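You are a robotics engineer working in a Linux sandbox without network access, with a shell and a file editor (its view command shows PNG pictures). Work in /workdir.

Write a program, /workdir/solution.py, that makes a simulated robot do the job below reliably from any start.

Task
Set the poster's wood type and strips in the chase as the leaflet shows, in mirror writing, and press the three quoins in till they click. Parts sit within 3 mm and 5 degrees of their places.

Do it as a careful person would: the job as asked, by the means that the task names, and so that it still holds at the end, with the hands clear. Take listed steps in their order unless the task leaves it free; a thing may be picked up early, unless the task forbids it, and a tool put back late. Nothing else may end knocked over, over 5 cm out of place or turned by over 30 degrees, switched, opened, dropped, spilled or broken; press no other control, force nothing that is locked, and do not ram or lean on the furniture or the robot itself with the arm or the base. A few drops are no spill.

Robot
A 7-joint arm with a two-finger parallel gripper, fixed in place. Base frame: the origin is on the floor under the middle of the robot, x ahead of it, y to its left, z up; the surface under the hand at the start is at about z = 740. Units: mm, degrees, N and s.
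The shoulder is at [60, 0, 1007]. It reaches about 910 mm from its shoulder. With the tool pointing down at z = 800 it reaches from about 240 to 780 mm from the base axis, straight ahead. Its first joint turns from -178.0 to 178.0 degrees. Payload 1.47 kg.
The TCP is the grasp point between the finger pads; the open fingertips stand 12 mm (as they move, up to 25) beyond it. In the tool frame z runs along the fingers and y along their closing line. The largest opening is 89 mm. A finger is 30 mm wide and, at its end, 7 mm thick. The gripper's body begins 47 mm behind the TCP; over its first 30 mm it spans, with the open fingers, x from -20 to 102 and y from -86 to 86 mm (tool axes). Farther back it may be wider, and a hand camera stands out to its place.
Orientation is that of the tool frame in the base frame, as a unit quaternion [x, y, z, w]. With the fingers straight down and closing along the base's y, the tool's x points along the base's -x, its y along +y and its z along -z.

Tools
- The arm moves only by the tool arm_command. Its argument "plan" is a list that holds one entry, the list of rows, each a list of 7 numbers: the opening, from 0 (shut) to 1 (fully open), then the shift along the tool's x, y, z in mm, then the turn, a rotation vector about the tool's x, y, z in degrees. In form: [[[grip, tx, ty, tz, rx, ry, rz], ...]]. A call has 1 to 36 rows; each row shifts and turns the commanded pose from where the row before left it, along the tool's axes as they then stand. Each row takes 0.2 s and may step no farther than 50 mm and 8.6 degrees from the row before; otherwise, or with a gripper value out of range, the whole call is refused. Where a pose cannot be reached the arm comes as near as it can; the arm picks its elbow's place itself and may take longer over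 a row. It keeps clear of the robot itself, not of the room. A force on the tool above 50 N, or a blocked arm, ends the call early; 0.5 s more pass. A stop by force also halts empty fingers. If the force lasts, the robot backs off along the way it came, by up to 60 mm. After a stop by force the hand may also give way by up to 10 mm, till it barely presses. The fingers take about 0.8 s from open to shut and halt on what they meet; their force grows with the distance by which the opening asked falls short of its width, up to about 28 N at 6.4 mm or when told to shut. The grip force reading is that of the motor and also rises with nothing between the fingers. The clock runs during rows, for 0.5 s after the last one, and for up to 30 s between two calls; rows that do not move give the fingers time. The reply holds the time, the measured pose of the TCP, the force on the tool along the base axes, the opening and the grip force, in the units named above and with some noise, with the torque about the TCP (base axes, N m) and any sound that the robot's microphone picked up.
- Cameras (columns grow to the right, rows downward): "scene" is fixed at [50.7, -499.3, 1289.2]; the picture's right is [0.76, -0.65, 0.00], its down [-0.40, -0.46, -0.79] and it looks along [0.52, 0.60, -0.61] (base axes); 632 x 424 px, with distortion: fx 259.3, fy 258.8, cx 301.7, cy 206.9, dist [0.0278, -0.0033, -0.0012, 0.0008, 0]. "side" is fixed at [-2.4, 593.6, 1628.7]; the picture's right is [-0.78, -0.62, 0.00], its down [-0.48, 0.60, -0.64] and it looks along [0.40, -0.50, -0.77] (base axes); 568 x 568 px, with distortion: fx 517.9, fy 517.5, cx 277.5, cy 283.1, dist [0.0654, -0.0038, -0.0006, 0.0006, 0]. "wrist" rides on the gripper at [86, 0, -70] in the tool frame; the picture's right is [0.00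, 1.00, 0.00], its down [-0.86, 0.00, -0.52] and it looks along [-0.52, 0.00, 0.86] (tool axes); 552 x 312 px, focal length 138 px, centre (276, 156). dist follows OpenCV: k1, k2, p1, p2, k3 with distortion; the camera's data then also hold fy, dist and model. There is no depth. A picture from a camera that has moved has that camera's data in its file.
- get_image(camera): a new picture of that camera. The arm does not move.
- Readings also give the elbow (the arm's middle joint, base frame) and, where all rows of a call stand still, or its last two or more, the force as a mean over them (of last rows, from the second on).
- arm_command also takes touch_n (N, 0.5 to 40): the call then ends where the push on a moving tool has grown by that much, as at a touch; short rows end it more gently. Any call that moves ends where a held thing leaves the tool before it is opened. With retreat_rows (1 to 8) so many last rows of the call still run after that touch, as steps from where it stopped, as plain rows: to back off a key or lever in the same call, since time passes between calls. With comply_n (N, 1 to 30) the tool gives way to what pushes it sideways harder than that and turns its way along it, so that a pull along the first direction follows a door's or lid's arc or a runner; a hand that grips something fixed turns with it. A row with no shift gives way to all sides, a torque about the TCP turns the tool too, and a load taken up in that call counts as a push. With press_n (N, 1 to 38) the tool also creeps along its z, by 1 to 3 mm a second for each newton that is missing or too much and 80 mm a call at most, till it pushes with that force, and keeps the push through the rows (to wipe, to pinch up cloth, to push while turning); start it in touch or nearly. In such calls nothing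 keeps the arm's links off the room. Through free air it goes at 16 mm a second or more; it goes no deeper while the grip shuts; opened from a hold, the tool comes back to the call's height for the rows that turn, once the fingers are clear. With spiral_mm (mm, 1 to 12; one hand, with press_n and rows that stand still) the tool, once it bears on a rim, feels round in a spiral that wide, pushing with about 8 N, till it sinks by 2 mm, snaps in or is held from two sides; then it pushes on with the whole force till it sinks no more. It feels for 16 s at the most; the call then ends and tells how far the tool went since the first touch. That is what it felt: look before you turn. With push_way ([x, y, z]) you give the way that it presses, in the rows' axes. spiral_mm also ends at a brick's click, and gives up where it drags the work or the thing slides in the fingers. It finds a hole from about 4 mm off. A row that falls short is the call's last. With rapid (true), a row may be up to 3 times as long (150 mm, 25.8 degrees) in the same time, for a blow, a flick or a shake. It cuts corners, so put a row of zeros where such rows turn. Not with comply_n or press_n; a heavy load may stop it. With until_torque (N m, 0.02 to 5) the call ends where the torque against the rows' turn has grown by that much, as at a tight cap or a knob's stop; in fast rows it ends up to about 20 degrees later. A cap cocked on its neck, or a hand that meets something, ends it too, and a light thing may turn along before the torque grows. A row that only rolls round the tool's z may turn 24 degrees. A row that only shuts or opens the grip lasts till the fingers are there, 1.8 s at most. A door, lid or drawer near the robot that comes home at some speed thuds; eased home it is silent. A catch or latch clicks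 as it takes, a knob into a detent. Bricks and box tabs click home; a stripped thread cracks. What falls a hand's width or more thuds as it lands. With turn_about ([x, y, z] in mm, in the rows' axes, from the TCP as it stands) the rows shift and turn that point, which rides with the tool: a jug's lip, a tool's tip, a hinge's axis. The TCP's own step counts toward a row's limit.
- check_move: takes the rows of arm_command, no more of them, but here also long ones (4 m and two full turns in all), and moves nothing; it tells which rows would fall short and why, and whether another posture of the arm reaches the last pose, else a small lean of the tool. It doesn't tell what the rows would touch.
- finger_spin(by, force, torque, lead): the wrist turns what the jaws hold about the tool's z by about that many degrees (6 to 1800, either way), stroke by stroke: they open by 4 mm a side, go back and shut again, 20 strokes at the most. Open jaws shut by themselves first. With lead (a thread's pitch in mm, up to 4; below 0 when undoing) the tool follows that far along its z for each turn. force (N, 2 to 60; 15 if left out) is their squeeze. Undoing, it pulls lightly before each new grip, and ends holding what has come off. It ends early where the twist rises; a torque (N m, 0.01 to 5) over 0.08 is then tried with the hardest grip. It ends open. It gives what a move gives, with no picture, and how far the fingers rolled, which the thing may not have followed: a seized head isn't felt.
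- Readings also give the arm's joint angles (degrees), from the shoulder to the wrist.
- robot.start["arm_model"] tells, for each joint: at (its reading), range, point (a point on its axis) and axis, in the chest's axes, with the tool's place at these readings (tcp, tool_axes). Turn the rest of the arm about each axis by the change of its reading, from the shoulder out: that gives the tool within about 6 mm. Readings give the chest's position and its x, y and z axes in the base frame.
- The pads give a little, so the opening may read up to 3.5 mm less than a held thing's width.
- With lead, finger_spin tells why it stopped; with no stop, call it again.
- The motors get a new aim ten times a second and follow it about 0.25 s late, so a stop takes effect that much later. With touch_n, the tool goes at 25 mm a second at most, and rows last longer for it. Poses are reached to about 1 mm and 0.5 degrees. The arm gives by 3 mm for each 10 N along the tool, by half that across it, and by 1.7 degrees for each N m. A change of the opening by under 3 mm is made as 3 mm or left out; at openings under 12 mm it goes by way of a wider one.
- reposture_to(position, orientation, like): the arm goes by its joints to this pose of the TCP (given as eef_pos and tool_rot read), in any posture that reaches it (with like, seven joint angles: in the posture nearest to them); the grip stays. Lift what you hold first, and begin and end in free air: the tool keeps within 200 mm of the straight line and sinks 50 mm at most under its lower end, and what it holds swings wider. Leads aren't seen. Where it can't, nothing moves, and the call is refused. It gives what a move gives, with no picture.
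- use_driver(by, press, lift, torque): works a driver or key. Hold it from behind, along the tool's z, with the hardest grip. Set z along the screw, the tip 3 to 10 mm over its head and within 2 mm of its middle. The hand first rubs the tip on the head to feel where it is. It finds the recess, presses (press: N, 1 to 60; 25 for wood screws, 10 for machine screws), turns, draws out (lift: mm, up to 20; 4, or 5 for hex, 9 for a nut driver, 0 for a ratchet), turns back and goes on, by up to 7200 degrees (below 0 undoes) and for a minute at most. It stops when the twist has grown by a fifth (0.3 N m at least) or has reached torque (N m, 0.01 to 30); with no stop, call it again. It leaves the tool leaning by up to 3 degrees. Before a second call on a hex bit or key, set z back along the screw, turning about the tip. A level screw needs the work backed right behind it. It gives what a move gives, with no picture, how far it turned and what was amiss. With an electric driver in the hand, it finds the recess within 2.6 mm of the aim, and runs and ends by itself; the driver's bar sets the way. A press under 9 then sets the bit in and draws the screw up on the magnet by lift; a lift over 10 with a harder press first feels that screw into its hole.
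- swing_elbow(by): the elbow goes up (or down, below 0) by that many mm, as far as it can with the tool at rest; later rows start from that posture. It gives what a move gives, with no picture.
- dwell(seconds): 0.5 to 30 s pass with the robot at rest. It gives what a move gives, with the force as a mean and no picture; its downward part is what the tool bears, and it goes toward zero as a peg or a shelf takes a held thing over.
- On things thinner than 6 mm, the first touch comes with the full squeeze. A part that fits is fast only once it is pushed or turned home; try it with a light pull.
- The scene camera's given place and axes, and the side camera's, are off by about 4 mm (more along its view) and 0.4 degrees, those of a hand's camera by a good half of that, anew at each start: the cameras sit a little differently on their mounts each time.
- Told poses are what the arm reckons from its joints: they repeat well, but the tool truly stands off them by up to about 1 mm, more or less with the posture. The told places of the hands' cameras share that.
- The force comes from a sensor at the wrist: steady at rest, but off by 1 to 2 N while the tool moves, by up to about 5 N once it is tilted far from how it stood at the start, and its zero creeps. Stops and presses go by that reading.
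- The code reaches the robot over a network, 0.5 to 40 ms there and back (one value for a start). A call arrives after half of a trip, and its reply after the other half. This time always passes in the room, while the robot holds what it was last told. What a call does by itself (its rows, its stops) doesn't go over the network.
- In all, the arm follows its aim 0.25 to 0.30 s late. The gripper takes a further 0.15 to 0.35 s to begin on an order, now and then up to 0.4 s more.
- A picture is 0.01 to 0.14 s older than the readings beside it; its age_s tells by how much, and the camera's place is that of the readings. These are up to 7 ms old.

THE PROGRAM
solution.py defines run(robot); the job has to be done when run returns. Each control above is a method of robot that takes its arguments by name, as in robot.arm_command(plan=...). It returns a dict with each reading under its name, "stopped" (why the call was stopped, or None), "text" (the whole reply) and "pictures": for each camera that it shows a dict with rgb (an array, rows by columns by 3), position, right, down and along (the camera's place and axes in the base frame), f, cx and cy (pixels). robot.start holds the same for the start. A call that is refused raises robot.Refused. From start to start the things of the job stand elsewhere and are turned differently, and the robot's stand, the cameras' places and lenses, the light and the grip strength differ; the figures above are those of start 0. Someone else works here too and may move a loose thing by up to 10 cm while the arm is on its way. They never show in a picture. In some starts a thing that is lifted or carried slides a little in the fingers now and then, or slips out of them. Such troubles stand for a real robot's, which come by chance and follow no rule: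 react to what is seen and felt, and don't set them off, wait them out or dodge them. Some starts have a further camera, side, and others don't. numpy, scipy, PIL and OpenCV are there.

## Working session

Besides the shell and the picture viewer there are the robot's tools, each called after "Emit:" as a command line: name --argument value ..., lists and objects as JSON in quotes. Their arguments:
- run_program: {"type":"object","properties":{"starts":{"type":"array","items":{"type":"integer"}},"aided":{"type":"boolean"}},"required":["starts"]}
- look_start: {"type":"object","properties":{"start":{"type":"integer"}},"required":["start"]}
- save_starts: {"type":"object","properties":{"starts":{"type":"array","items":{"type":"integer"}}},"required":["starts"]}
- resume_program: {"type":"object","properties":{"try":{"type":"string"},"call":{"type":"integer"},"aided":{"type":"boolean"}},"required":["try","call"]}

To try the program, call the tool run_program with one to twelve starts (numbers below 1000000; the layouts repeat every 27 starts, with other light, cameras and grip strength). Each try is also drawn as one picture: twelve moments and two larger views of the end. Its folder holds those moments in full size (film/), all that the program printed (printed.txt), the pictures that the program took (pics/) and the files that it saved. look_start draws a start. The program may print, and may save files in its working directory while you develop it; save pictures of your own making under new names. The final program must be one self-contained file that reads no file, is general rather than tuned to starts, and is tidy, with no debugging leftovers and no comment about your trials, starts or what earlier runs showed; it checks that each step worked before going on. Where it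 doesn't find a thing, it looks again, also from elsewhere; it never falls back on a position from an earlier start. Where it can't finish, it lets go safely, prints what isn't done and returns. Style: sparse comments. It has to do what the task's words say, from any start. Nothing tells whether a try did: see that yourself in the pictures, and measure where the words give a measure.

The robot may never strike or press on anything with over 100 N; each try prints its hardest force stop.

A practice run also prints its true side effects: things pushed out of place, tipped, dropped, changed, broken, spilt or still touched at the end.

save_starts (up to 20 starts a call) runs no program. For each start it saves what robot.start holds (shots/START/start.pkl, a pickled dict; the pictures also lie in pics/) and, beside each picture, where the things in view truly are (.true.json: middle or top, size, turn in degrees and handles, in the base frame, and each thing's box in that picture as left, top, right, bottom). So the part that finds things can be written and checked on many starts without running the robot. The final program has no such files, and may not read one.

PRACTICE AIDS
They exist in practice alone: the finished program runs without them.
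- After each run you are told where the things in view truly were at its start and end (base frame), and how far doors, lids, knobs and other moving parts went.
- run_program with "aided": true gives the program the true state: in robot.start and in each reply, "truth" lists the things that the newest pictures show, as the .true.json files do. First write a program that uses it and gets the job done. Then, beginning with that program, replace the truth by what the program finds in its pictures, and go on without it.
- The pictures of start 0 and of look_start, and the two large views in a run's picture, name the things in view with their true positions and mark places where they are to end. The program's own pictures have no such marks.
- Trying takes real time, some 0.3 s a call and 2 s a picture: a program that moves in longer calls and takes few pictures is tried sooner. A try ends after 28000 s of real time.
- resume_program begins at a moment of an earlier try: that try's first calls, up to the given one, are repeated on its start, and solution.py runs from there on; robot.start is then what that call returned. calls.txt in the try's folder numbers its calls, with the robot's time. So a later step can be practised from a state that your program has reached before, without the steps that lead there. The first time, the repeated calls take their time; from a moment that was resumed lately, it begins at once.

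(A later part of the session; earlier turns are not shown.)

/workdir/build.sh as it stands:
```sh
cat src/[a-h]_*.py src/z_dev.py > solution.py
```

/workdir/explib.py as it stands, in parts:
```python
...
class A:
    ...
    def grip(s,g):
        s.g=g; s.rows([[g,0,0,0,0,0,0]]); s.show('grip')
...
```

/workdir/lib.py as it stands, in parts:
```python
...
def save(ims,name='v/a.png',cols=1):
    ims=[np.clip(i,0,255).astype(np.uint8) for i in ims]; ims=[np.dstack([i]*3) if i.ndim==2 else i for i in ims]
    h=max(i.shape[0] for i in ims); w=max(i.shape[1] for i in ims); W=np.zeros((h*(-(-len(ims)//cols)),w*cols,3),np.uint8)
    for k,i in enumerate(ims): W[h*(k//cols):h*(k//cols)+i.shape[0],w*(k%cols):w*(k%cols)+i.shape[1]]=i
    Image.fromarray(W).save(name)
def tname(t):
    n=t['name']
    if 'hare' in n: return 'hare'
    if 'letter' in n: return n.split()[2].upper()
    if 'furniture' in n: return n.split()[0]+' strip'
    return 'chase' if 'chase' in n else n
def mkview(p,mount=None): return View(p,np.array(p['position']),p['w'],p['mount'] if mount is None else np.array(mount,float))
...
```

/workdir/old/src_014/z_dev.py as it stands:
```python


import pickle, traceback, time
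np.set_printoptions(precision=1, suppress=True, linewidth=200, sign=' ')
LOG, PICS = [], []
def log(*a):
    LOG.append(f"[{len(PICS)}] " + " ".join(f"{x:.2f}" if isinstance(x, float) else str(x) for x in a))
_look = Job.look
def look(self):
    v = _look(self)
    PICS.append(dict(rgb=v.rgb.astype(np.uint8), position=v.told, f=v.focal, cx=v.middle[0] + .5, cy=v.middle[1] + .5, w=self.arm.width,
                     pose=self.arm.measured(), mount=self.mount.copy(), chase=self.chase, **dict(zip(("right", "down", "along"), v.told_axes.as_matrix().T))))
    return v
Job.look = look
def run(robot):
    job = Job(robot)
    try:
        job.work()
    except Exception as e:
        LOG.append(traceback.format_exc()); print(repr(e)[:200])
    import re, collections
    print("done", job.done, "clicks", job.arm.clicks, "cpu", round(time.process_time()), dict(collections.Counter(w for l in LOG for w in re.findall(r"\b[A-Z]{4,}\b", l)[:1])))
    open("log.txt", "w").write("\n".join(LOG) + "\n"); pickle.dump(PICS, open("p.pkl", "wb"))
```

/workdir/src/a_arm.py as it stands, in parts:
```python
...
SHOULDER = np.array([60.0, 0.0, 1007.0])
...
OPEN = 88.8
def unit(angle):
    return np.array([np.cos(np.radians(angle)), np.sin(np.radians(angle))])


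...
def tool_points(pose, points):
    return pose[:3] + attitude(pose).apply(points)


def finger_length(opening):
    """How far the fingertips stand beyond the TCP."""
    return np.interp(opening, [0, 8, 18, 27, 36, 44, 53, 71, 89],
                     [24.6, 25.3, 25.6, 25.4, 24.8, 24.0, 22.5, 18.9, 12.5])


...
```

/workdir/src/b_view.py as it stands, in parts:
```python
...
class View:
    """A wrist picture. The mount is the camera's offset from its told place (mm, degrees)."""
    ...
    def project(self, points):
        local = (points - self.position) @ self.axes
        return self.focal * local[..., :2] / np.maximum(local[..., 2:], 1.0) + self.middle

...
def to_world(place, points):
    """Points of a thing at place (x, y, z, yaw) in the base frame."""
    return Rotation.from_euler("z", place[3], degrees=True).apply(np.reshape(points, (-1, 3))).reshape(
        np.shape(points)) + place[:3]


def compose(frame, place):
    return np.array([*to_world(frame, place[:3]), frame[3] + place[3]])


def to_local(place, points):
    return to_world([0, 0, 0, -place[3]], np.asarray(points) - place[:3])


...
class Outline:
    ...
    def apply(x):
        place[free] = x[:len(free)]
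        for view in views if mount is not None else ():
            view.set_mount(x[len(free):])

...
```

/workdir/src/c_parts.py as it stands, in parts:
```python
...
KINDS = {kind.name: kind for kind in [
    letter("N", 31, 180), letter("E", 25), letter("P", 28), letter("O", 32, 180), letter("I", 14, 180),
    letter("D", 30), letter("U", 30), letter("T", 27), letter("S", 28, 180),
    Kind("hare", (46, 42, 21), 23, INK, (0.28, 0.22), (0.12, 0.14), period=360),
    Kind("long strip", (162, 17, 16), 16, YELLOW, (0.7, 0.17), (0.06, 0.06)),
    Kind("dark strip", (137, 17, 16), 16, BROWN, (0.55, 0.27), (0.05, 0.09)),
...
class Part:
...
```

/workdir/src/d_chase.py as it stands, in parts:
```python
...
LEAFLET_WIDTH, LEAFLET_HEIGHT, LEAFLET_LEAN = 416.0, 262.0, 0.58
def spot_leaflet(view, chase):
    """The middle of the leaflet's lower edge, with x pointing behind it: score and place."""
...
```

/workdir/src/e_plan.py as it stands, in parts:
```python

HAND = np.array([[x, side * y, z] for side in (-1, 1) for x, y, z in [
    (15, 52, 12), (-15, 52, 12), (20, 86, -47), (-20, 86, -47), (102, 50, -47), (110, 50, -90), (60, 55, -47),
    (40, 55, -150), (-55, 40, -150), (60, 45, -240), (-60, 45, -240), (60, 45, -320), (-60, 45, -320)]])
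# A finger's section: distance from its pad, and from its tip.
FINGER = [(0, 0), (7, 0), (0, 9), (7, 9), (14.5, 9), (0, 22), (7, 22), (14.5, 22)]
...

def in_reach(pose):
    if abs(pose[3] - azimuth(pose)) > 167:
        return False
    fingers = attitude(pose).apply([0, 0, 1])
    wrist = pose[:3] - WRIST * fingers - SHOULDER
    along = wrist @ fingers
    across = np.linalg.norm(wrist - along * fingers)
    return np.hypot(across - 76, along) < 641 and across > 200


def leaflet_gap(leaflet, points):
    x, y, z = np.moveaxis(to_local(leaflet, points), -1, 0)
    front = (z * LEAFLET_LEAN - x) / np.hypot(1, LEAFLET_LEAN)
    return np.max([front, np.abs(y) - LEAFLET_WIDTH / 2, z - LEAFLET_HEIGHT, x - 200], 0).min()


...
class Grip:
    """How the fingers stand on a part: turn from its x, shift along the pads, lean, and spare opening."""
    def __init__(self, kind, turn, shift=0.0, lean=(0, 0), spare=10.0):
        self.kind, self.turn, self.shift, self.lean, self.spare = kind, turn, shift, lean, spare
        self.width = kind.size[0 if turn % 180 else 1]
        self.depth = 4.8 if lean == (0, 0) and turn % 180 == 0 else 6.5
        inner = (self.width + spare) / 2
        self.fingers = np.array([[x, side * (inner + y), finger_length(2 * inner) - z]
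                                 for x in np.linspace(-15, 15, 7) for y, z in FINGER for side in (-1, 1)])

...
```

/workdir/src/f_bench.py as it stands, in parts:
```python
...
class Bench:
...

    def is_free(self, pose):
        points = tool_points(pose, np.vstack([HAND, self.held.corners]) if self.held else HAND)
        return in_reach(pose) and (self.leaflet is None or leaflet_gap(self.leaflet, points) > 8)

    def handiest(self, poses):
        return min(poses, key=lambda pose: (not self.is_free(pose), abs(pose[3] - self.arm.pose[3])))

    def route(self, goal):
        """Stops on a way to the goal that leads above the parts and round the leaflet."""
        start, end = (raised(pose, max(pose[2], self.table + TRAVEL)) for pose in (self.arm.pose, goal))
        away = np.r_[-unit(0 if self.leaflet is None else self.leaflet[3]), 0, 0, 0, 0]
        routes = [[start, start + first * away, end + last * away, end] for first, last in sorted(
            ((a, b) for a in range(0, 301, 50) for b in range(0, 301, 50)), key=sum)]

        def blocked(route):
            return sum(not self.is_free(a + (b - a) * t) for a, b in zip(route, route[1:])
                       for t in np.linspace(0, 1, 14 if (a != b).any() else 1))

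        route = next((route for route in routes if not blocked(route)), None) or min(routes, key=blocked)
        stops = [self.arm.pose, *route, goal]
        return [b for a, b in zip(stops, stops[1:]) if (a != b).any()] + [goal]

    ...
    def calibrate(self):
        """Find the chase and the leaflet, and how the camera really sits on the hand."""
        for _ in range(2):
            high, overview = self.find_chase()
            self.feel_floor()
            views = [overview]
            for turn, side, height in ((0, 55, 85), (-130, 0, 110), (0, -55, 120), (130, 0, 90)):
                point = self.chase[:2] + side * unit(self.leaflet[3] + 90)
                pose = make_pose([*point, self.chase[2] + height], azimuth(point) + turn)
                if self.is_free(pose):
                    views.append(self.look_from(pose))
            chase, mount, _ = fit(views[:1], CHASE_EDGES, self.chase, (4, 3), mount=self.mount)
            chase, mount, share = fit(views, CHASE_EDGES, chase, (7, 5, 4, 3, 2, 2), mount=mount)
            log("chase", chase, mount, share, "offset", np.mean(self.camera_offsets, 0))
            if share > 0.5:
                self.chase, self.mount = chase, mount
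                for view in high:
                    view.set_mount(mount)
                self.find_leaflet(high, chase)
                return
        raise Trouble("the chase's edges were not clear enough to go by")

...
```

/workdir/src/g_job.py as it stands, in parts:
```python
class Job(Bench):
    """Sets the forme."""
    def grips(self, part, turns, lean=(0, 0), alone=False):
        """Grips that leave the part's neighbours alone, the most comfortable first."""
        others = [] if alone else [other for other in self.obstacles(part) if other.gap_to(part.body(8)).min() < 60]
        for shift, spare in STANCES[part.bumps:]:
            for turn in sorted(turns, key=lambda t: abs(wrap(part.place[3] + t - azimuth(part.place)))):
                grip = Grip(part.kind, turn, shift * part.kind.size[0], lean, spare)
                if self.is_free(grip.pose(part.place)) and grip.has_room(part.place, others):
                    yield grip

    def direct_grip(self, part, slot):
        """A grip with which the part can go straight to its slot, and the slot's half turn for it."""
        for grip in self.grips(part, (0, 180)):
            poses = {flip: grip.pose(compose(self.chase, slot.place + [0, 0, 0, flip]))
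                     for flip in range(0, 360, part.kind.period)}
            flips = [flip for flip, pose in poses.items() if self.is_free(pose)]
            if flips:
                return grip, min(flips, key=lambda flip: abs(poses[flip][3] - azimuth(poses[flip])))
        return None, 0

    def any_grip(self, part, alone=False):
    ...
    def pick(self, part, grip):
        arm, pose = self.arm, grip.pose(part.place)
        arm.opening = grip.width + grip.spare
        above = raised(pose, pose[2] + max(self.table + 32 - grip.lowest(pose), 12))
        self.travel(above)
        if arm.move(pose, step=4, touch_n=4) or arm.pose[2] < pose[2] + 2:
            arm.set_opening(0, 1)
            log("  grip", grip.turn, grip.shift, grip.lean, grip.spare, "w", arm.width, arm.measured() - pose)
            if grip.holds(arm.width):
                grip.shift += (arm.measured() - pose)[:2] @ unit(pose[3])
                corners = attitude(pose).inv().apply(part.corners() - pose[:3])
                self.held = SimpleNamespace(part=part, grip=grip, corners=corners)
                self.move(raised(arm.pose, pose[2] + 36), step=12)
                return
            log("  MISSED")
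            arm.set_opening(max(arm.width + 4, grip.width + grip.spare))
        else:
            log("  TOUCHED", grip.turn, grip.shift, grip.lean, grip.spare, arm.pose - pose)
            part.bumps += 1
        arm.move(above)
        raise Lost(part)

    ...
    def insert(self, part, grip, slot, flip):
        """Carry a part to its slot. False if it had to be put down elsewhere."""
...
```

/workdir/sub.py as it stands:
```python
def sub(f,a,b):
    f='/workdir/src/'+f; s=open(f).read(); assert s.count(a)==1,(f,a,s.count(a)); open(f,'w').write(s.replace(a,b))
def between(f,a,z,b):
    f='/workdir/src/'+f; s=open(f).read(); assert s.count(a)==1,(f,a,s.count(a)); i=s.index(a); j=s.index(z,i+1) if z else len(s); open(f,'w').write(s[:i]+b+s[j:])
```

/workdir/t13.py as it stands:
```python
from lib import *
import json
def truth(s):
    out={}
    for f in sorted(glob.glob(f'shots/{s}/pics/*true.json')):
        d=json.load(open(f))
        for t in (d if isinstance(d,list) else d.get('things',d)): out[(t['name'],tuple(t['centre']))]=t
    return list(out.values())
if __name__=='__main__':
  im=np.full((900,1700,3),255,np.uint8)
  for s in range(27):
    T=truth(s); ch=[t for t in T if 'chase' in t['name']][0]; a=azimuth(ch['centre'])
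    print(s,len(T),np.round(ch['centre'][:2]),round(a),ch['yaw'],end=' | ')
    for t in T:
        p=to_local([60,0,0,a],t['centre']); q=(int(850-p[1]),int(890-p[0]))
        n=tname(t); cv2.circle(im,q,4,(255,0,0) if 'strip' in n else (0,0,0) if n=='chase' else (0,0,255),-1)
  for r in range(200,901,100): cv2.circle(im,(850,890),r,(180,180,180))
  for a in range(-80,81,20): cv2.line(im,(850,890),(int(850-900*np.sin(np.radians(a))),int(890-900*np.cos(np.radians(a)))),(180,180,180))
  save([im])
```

```bash
cd /workdir && sh build.sh; ls runs/016_start2/pics runs/016_start2/film | tail -24; cat > t23.py <<'E'
from lib import *
P=pickle.load(open('runs/015_start2/p.pkl','rb'))
hi=[mkview(p,P[20]['mount']) for p in P[:2]]; ch=P[20]['chase']
L=max((spot_leaflet(v,ch) for v in hi),key=lambda s:s[0])[1]; print(L)
pose=np.array([758.3,368.4,794.6,103.22,25.22,-12.34])
pts=tool_points(pose,HAND)
for h,p in zip(HAND,pts):
    g=leaflet_gap(L,p[None])
    if g<45: print(h,to_local(L,p).round(0),round(g,1))
W,H,k=LEAFLET_WIDTH/2,LEAFLET_HEIGHT,LEAFLET_LEAN
poly=to_world(L,np.array([[0,-W,0],[0,W,0],[H*k,W,H],[H*k,-W,H]]))
seg=[np.linspace(poly[i],poly[(i+1)%4],30) for i in range(4)]
ims=[]
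for i in (0,1,54,7):
    v=mkview(P[i],P[20]['mount']); s=np.vstack(seg); s=s[((s-v.position)@v.axes)[:,2]>30]
    im=cv2.resize(v.rgb,None,fx=1.6,fy=1.6,interpolation=cv2.INTER_CUBIC)
    for q in v.project(s): cv2.circle(im,tuple(np.int32((q+.5)*1.6).tolist()),1,(255,0,255),-1)
    ims.append(im[:400])
save(ims,cols=2)
E
python3 t23.py
```

```text
runs/016_start2/film:
00_0s.png
01_24s.png
02_46s.png
03_81s.png
04_103s.png
05_129s.png
06_153s.png
07_193s.png
08_241s.png
09_303s.png
10_359s.png
11_400s.png

runs/016_start2/pics:
294_wrist.json
294_wrist.png
295_scene.json
295_scene.png
[718.   116.33 740.    -0.34]
[-15 -52  12] [ -7. 237.  28.] 29.3
[-15  52  12] [ 94. 252.  48.] 43.9
[-20  86 -47] [121. 225. 104.] 17.4
[ -55   40 -150] [ 73. 141. 171.] 23.1
```

View /workdir/v/a.png

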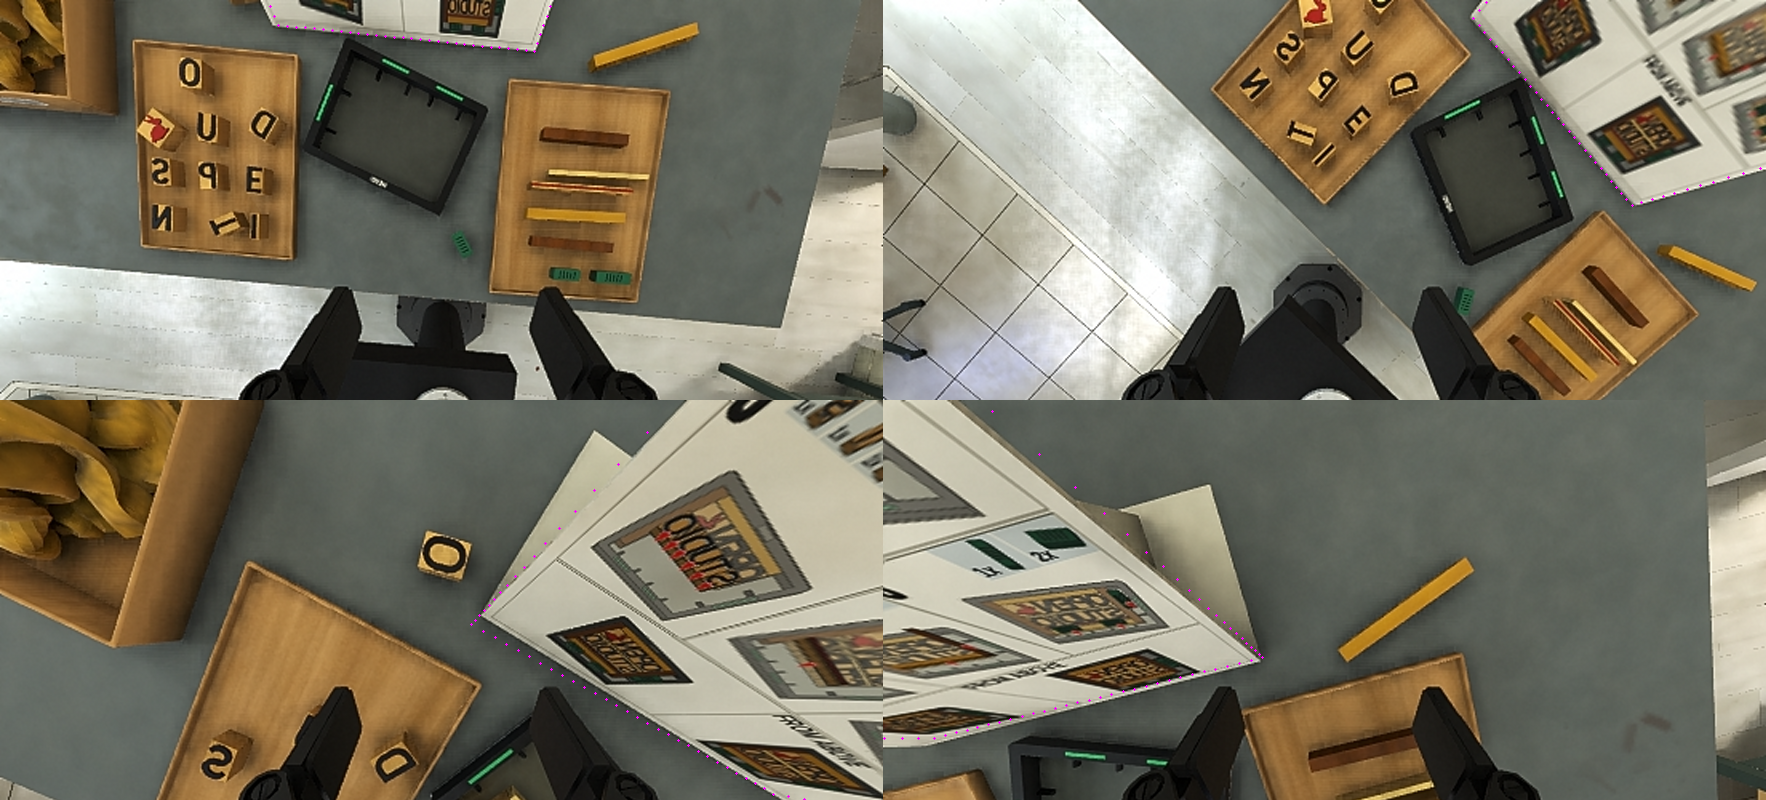

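```bash
cd /workdir && python3 - <<'E'
import sys; sys.path.insert(0,'/workdir')
from sub import *
between('e_plan.py','HAND = np.array','# A finger','''FRAME = np.array([[x, y, 1] for x in np.linspace(-1, 1, 5) for y in np.linspace(-1, 1, 7) if 1 in (abs(x), abs(y))])
WRIST_POINTS = np.array([[*(52 * unit(angle)), z] for z in range(-320, -100, 24) for angle in range(0, 360, 30)])
''')
sub('e_plan.py','''def in_reach(pose):''','''def hand_points(opening):
    """Points on the fingers, their knuckles, the camera and the wrist, in the tool frame."""
    half, knuckle = opening / 2, 76 + opening / 9
    sections = [(0, 15, half + 8, finger_length(opening)), (0, 18, half + 18, 0), (0, 20, half + 32, -24),
                (0, 20, knuckle, -47), (0, 20, knuckle, -75), (0, 38, 58, -97),
                (62, 42, 52, -47), (65, 45, 52, -70), (65, 45, 52, -95)]
    return np.vstack([WRIST_POINTS] + [FRAME * size + [x, 0, 0] for x, *size in sections])


def in_reach(pose):''')
between('f_bench.py','    def is_free(self','    def handiest','''    def is_free(self, pose, opening=OPEN):
        if not in_reach(pose):
            return False
        points = np.vstack([hand_points(opening), *([self.held.corners] if self.held else [])])
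        return self.leaflet is None or leaflet_gap(self.leaflet, tool_points(pose, points)) > 8

''')
sub('f_bench.py','''        def blocked(route):
            return sum(not self.is_free(a + (b - a) * t) for a, b in zip(route, route[1:])
                       for t in np.linspace(0, 1, 14 if (a != b).any() else 1))
''','''        def blocked(route):
            return sum(not self.is_free(a + (b - a) * t, opening) for a, b in zip(route, route[1:])
                       for t in np.linspace(0, 1, int(np.linalg.norm(b - a) / 20) + 2))
''')
sub('f_bench.py','''        away = np.r_[-unit(0''','''        opening = self.arm.width if self.held else self.arm.opening
        away = np.r_[-unit(0''')
sub('e_plan.py','''        inner = (self.width + spare) / 2
        self.fingers = np.array([[x, side * (inner + y), finger_length(2 * inner) - z]''','''        self.opening = self.width + spare
        self.fingers = np.array([[x, side * (self.opening / 2 + y), finger_length(self.opening) - z]''')
sub('g_job.py','if self.is_free(grip.pose(part.place)) and grip.has_room','if self.is_free(grip.pose(part.place), grip.opening) and grip.has_room')
sub('g_job.py','if self.is_free(pose)]','if self.is_free(pose, grip.opening)]')
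sub('g_job.py','arm.opening = grip.width + grip.spare','arm.opening = grip.opening')
sub('g_job.py','max(arm.width + 4, grip.width + grip.spare)','max(arm.width + 4, grip.opening)')
sub('g_job.py','''            if self.is_free(pose):
                return pose
        return None''','''            if self.is_free(pose, 40):
                return pose
        return None''')
E
cat > t24.py <<'E'
from t13 import *
import os
def log(*a): pass
LF=pickle.load(open('leaflets.pkl','rb')) if os.path.exists('leaflets.pkl') else {}
if __name__=='__main__':
  for s in range(27):
    T=truth(s); ch=[t for t in T if 'chase' in t['name']][0]; c=np.array([*ch['centre'][:2],761,ch['yaw']])
    st=pickle.load(open(f'shots/{s}/start.pkl','rb')); res=[]
    for cam,p in st['pictures'].items():
        if cam!='wrist':
            K=np.array([[p['f'],0,p['cx']],[0,p.get('fy',p['f']),p['cy']],[0,0,1]]); p=dict(p); p['rgb']=cv2.undistort(p['rgb'],K,np.array(p['dist'],float))
        v=View(p,np.array(p['position']),88.8,np.zeros(6))
        if cam!='wrist': v.clear[:]=True
        res.append((*spot_leaflet(v,c),cam))
    b=max(res,key=lambda r:r[0]); LF[s]=b[1]; print(s,round(float(b[0]),2),b[1].round(0),b[2],end=' | ')
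  pickle.dump(LF,open('leaflets.pkl','wb'))
E
python3 t24.py
```

```text
0 0.72 [662.  -3. 740.   0.] side | 1 0.78 [721. 121. 740.  -0.] side | 2 0.76 [724. 104. 740.  -0.] side | 3 0.78 [660.  65. 740.  -0.] side | 4 0.78 [478. 599. 740.  40.] side | 5 0.79 [710. -22. 740.  -1.] side | 6 0.75 [769. 126. 740.  -2.] side | 7 0.64 [721.  -7. 740.  -2.] side | 8 0.78 [659. 128. 740.  -3.] side | 9 0.78 [666.  28. 740.  -0.] side | 10 0.69 [720.  67. 740.   0.] side | 11 0.79 [674. 143. 740.  -2.] side | 12 0.7 [660.  60. 740.  -0.] side | 13 0.73 [480. 527. 740.  44.] scene | 14 0.73 [528. 552. 740.  45.] side | 15 0.76 [764. 124. 740.  -0.] side | 16 0.66 [709.  71. 740.   0.] side | 17 0.78 [710.  38. 740.  -0.] side | 18 0.78 [710.  72. 740.   0.] side | 19 0.65 [725. 123. 740.  -0.] side | 20 0.49 [551. 610. 740.  49.] side | 21 0.78 [666. 159. 740.   1.] side | 22 0.77 [666. 162. 740.  -1.] side | 23 0.74 [534. 550. 740.  42.] side | 24 0.77 [498. 581. 740.  41.] side | 25 0.71 [569. 524. 740.  49.] scene | 26 0.79 [530. 618. 740.  43.] side | 
```

```bash
cd /workdir && cat > t16.py <<'E'
from t24 import *
class R: start=pickle.load(open('shots/0/start.pkl','rb'))
LF[2]=np.array([718,116.3,740,-.3]); LF[1]=np.array([713.9,123.4,740,-.1])
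for s in range(27):
    T=truth(s); ch=[t for t in T if 'chase' in t['name']][0]
    j=Job(R); j.chase=np.array([*ch['centre'][:2],761,ch['yaw']],float)
    j.loose=[Part(KINDS[tname(t)],[*t['centre'][:2],t['foot_top_z'][0],t['yaw']]) for t in T if tname(t)!='chase']
    out=[]; t0=time.time()
    for p in j.loose:
        j.leaflet=LF[s]; loc=to_local(LF[s],p.place[:3])
        if abs(loc[1])-208<110 and loc[0]>-90 or j.any_grip(p) is None:
            r=[]
            for d in (0,12):
                j.leaflet=compose(LF[s],np.array([-d/2,d*np.sign(loc[1]),0,0])); g=j.any_grip(p); r.append(f"{g.turn} {g.shift:.0f} {g.lean}" if g else 'NONE')
            if r!=['0 0 (0, 0)']*2 and r!=['180 0 (0, 0)']*2: out.append(f"{p.kind.name} r{np.linalg.norm(p.place[:2]-SHOULDER[:2]):.0f} L{loc[0]:.0f},{abs(loc[1])-208:.0f} "+' / '.join(r))
    j.leaflet=compose(LF[s],np.array([-5.,0,0,0])); bad=[]
    for k,sl in enumerate(j.slots):
        ok=[t for t in (0,180) if j.is_free(Grip(sl.kind,t).pose(compose(j.chase,sl.place)),sl.kind.size[1]+10)]
        if len(ok)<(1 if sl.kind.period==180 else 2): bad.append(f"{sl.kind.name}{ok}")
    print(s,' | '.join(out),'SLOTS' if bad else '',*bad)
E
time python3 t16.py
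```

```text
0  SLOTS hare[180]
1 O r836 L72,83 90 0 (40, 0) / 90 0 (40, 0) 
2 O r797 L42,56 180 -6 (45, -4) / NONE 
3 O r701 L11,68 90 0 (0, 0) / 90 0 (0, 0) | O r765 L91,52 180 -6 (45, 4) / NONE 
4 long strip r828 L101,177 NONE / NONE 
5  SLOTS hare[180] E[180] P[180] D[180] U[180] T[180]
6 O r858 L44,61 NONE / NONE 
7  SLOTS D[180] U[180] T[180]
8 O r754 L47,34 NONE / NONE 
9 O r600 L-78,46 270 0 (0, 0) / 270 0 (0, 0) 
10  SLOTS hare[180] E[180] P[180] D[180] U[180] T[180]
11 O r760 L-19,109 270 0 (10, 0) / 270 0 (10, 0) 
12  SLOTS hare[180] E[180] P[180] D[180] U[180] T[180]
13  SLOTS hare[180] E[180] P[180]
14 O r806 L9,73 180 0 (25, 0) / 180 0 (30, 0) 
15 O r731 L-90,63 0 -6 (-5, 0) / 0 -6 (-5, 0) | O r700 L-89,-1 270 0 (0, 0) / 270 0 (0, 0) SLOTS hare[180] E[180] D[180] U[180] T[180]
16  SLOTS hare[180] D[180] U[180] T[180]
17 O r768 L54,62 90 0 (-10, -8) / 270 -6 (35, 0) | O r651 L-65,39 0 0 (0, 0) / 90 0 (0, 0) 
18 O r748 L9,77 0 -6 (10, 0) / 0 -6 (15, 0) SLOTS hare[180] E[180] P[180]
19  SLOTS hare[180] E[180] P[180] D[180] U[180] T[180]
20 O r794 L-67,108 90 -6 (20, 0) / 90 -6 (20, 0) SLOTS hare[180] E[180] P[180]
21  
22 O r738 L-11,59 90 6 (-10, 0) / 90 6 (-10, 0) 
23  
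24 O r720 L-84,-5 180 -6 (0, 0) / 180 -6 (0, 0) 
25  
26 O r764 L-81,3 180 6 (-10, 0) / 180 6 (-10, 0) | long strip r726 L-55,69 180 32 (-5, 0) / 180 32 (-5, 0) SLOTS P[0] D[0] U[0] T[0]
real	0m13.244s
user	0m13.248s
sys	0m0.043s
```

```bash
cd /workdir && cat > t25.py <<'E'
from lib import *
c=[]
for s in range(27):
    st=pickle.load(open(f'shots/{s}/start.pkl','rb')); R=Rotation.from_quat(st['tool_rot']); t=np.array(st['eef_pos'])
    for cam,p in st['pictures'].items():
        if cam=='wrist': continue
        d=t+R.apply([0,0,-70])-p['position']; z=d@p['along']; u=R.inv().apply(d/np.linalg.norm(d))
        px=p['f']*np.array([d@p['right'],d@p['down']])/z+[p['cx'],p['cy']]
        if z>0 and 30<px[0]<p['rgb'].shape[1]-30 and 40<px[1]<p['rgb'].shape[0]-40: c.append((p['f']/z,abs(u[0]),abs(u[1]),s,cam,px))
ims=[]
for key in (1,2):
  for sc,ux,uy,s,cam,px in sorted(c,key=lambda x:-x[0]*x[key]**3)[:2]:
    print(s,cam,round(1/sc,2),round(ux,2),round(uy,2))
    st=pickle.load(open(f'shots/{s}/start.pkl','rb')); p=st['pictures'][cam]; R=Rotation.from_quat(st['tool_rot']); t=np.array(st['eef_pos'])
    K=np.array([[p['f'],0,p['cx']],[0,p.get('fy',p['f']),p['cy']],[0,0,1]]); A=np.array([p['right'],p['down'],p['along']])
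    pr=lambda P: cv2.projectPoints(((t+R.apply(P))-p['position'])@A.T,np.zeros(3),np.zeros(3),K,np.array(p['dist'],float))[0][:,0]
    o=pr(np.array([[20,0,-90.]]))[0]; k=2.2/sc; M=np.array([[k,0,280-k*(o[0]-.5)],[0,k,380-k*(o[1]-.5)]])
    im=cv2.warpAffine(p['rgb'],M,(560,760),flags=cv2.INTER_CUBIC)
    for q in pr(hand_points(88.8)): cv2.circle(im,(int(280+k*(q[0]-o[0])),int(380+k*(q[1]-o[1]))),1,(255,0,255),-1)
    ims.append(im)
save(ims,cols=4)
E
python3 t25.py
```

```text
13 side 1.78 0.89 0.34
16 scene 1.79 0.79 0.46
9 side 1.25 0.26 0.92
9 scene 1.36 0.3 0.91
```

View /workdir/v/a.png

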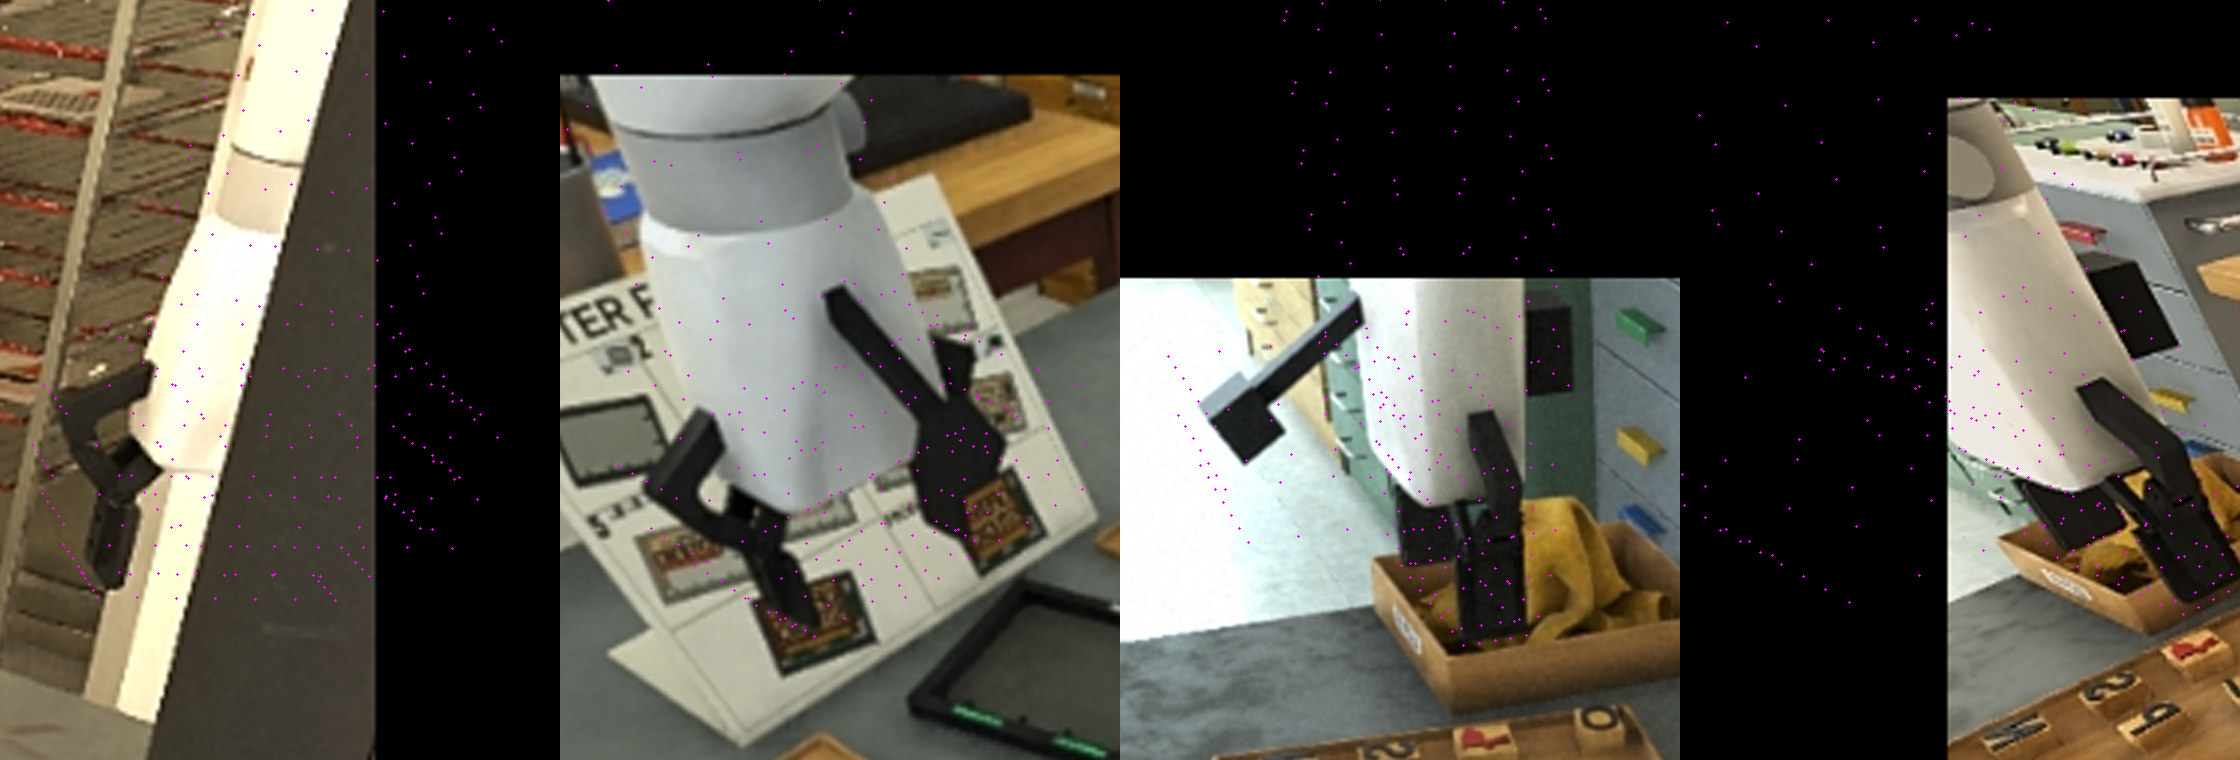

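```bash
cd /workdir && ls && cat build.sh && wc -l src/*.py
```

```text
R.pkl
build.sh
cal.pkl
cal0.npy
cases.pkl
collect.py
ev.sh
explib.py
geo.py
good1.py
leaf.py
leaflets.pkl
lib.py
m1.py
m2.py
m3.py
meas.py
mont.py
mont2.py
old
ov.py
pics
runs
sh_.py
shots
solution.py
src
start0
sub.py
t1.py
t10.py
t11.py
t12.py
t13.py
t14.py
t15.py
t16.py
t17.py
t18.py
t19.py
t2.py
t20.py
t21.py
t22.py
t23.py
t24.py
t25.py
t3.py
t4.py
t5.py
t6.py
t7.py
t8.py
t9.py
up.py
v
cat src/[a-h]_*.py src/z_dev.py > solution.py
  127 src/a_arm.py
  165 src/b_view.py
  158 src/c_parts.py
   94 src/d_chase.py
   72 src/e_plan.py
  268 src/f_bench.py
  401 src/g_job.py
   59 src/z_dev.py
 1344 total
```

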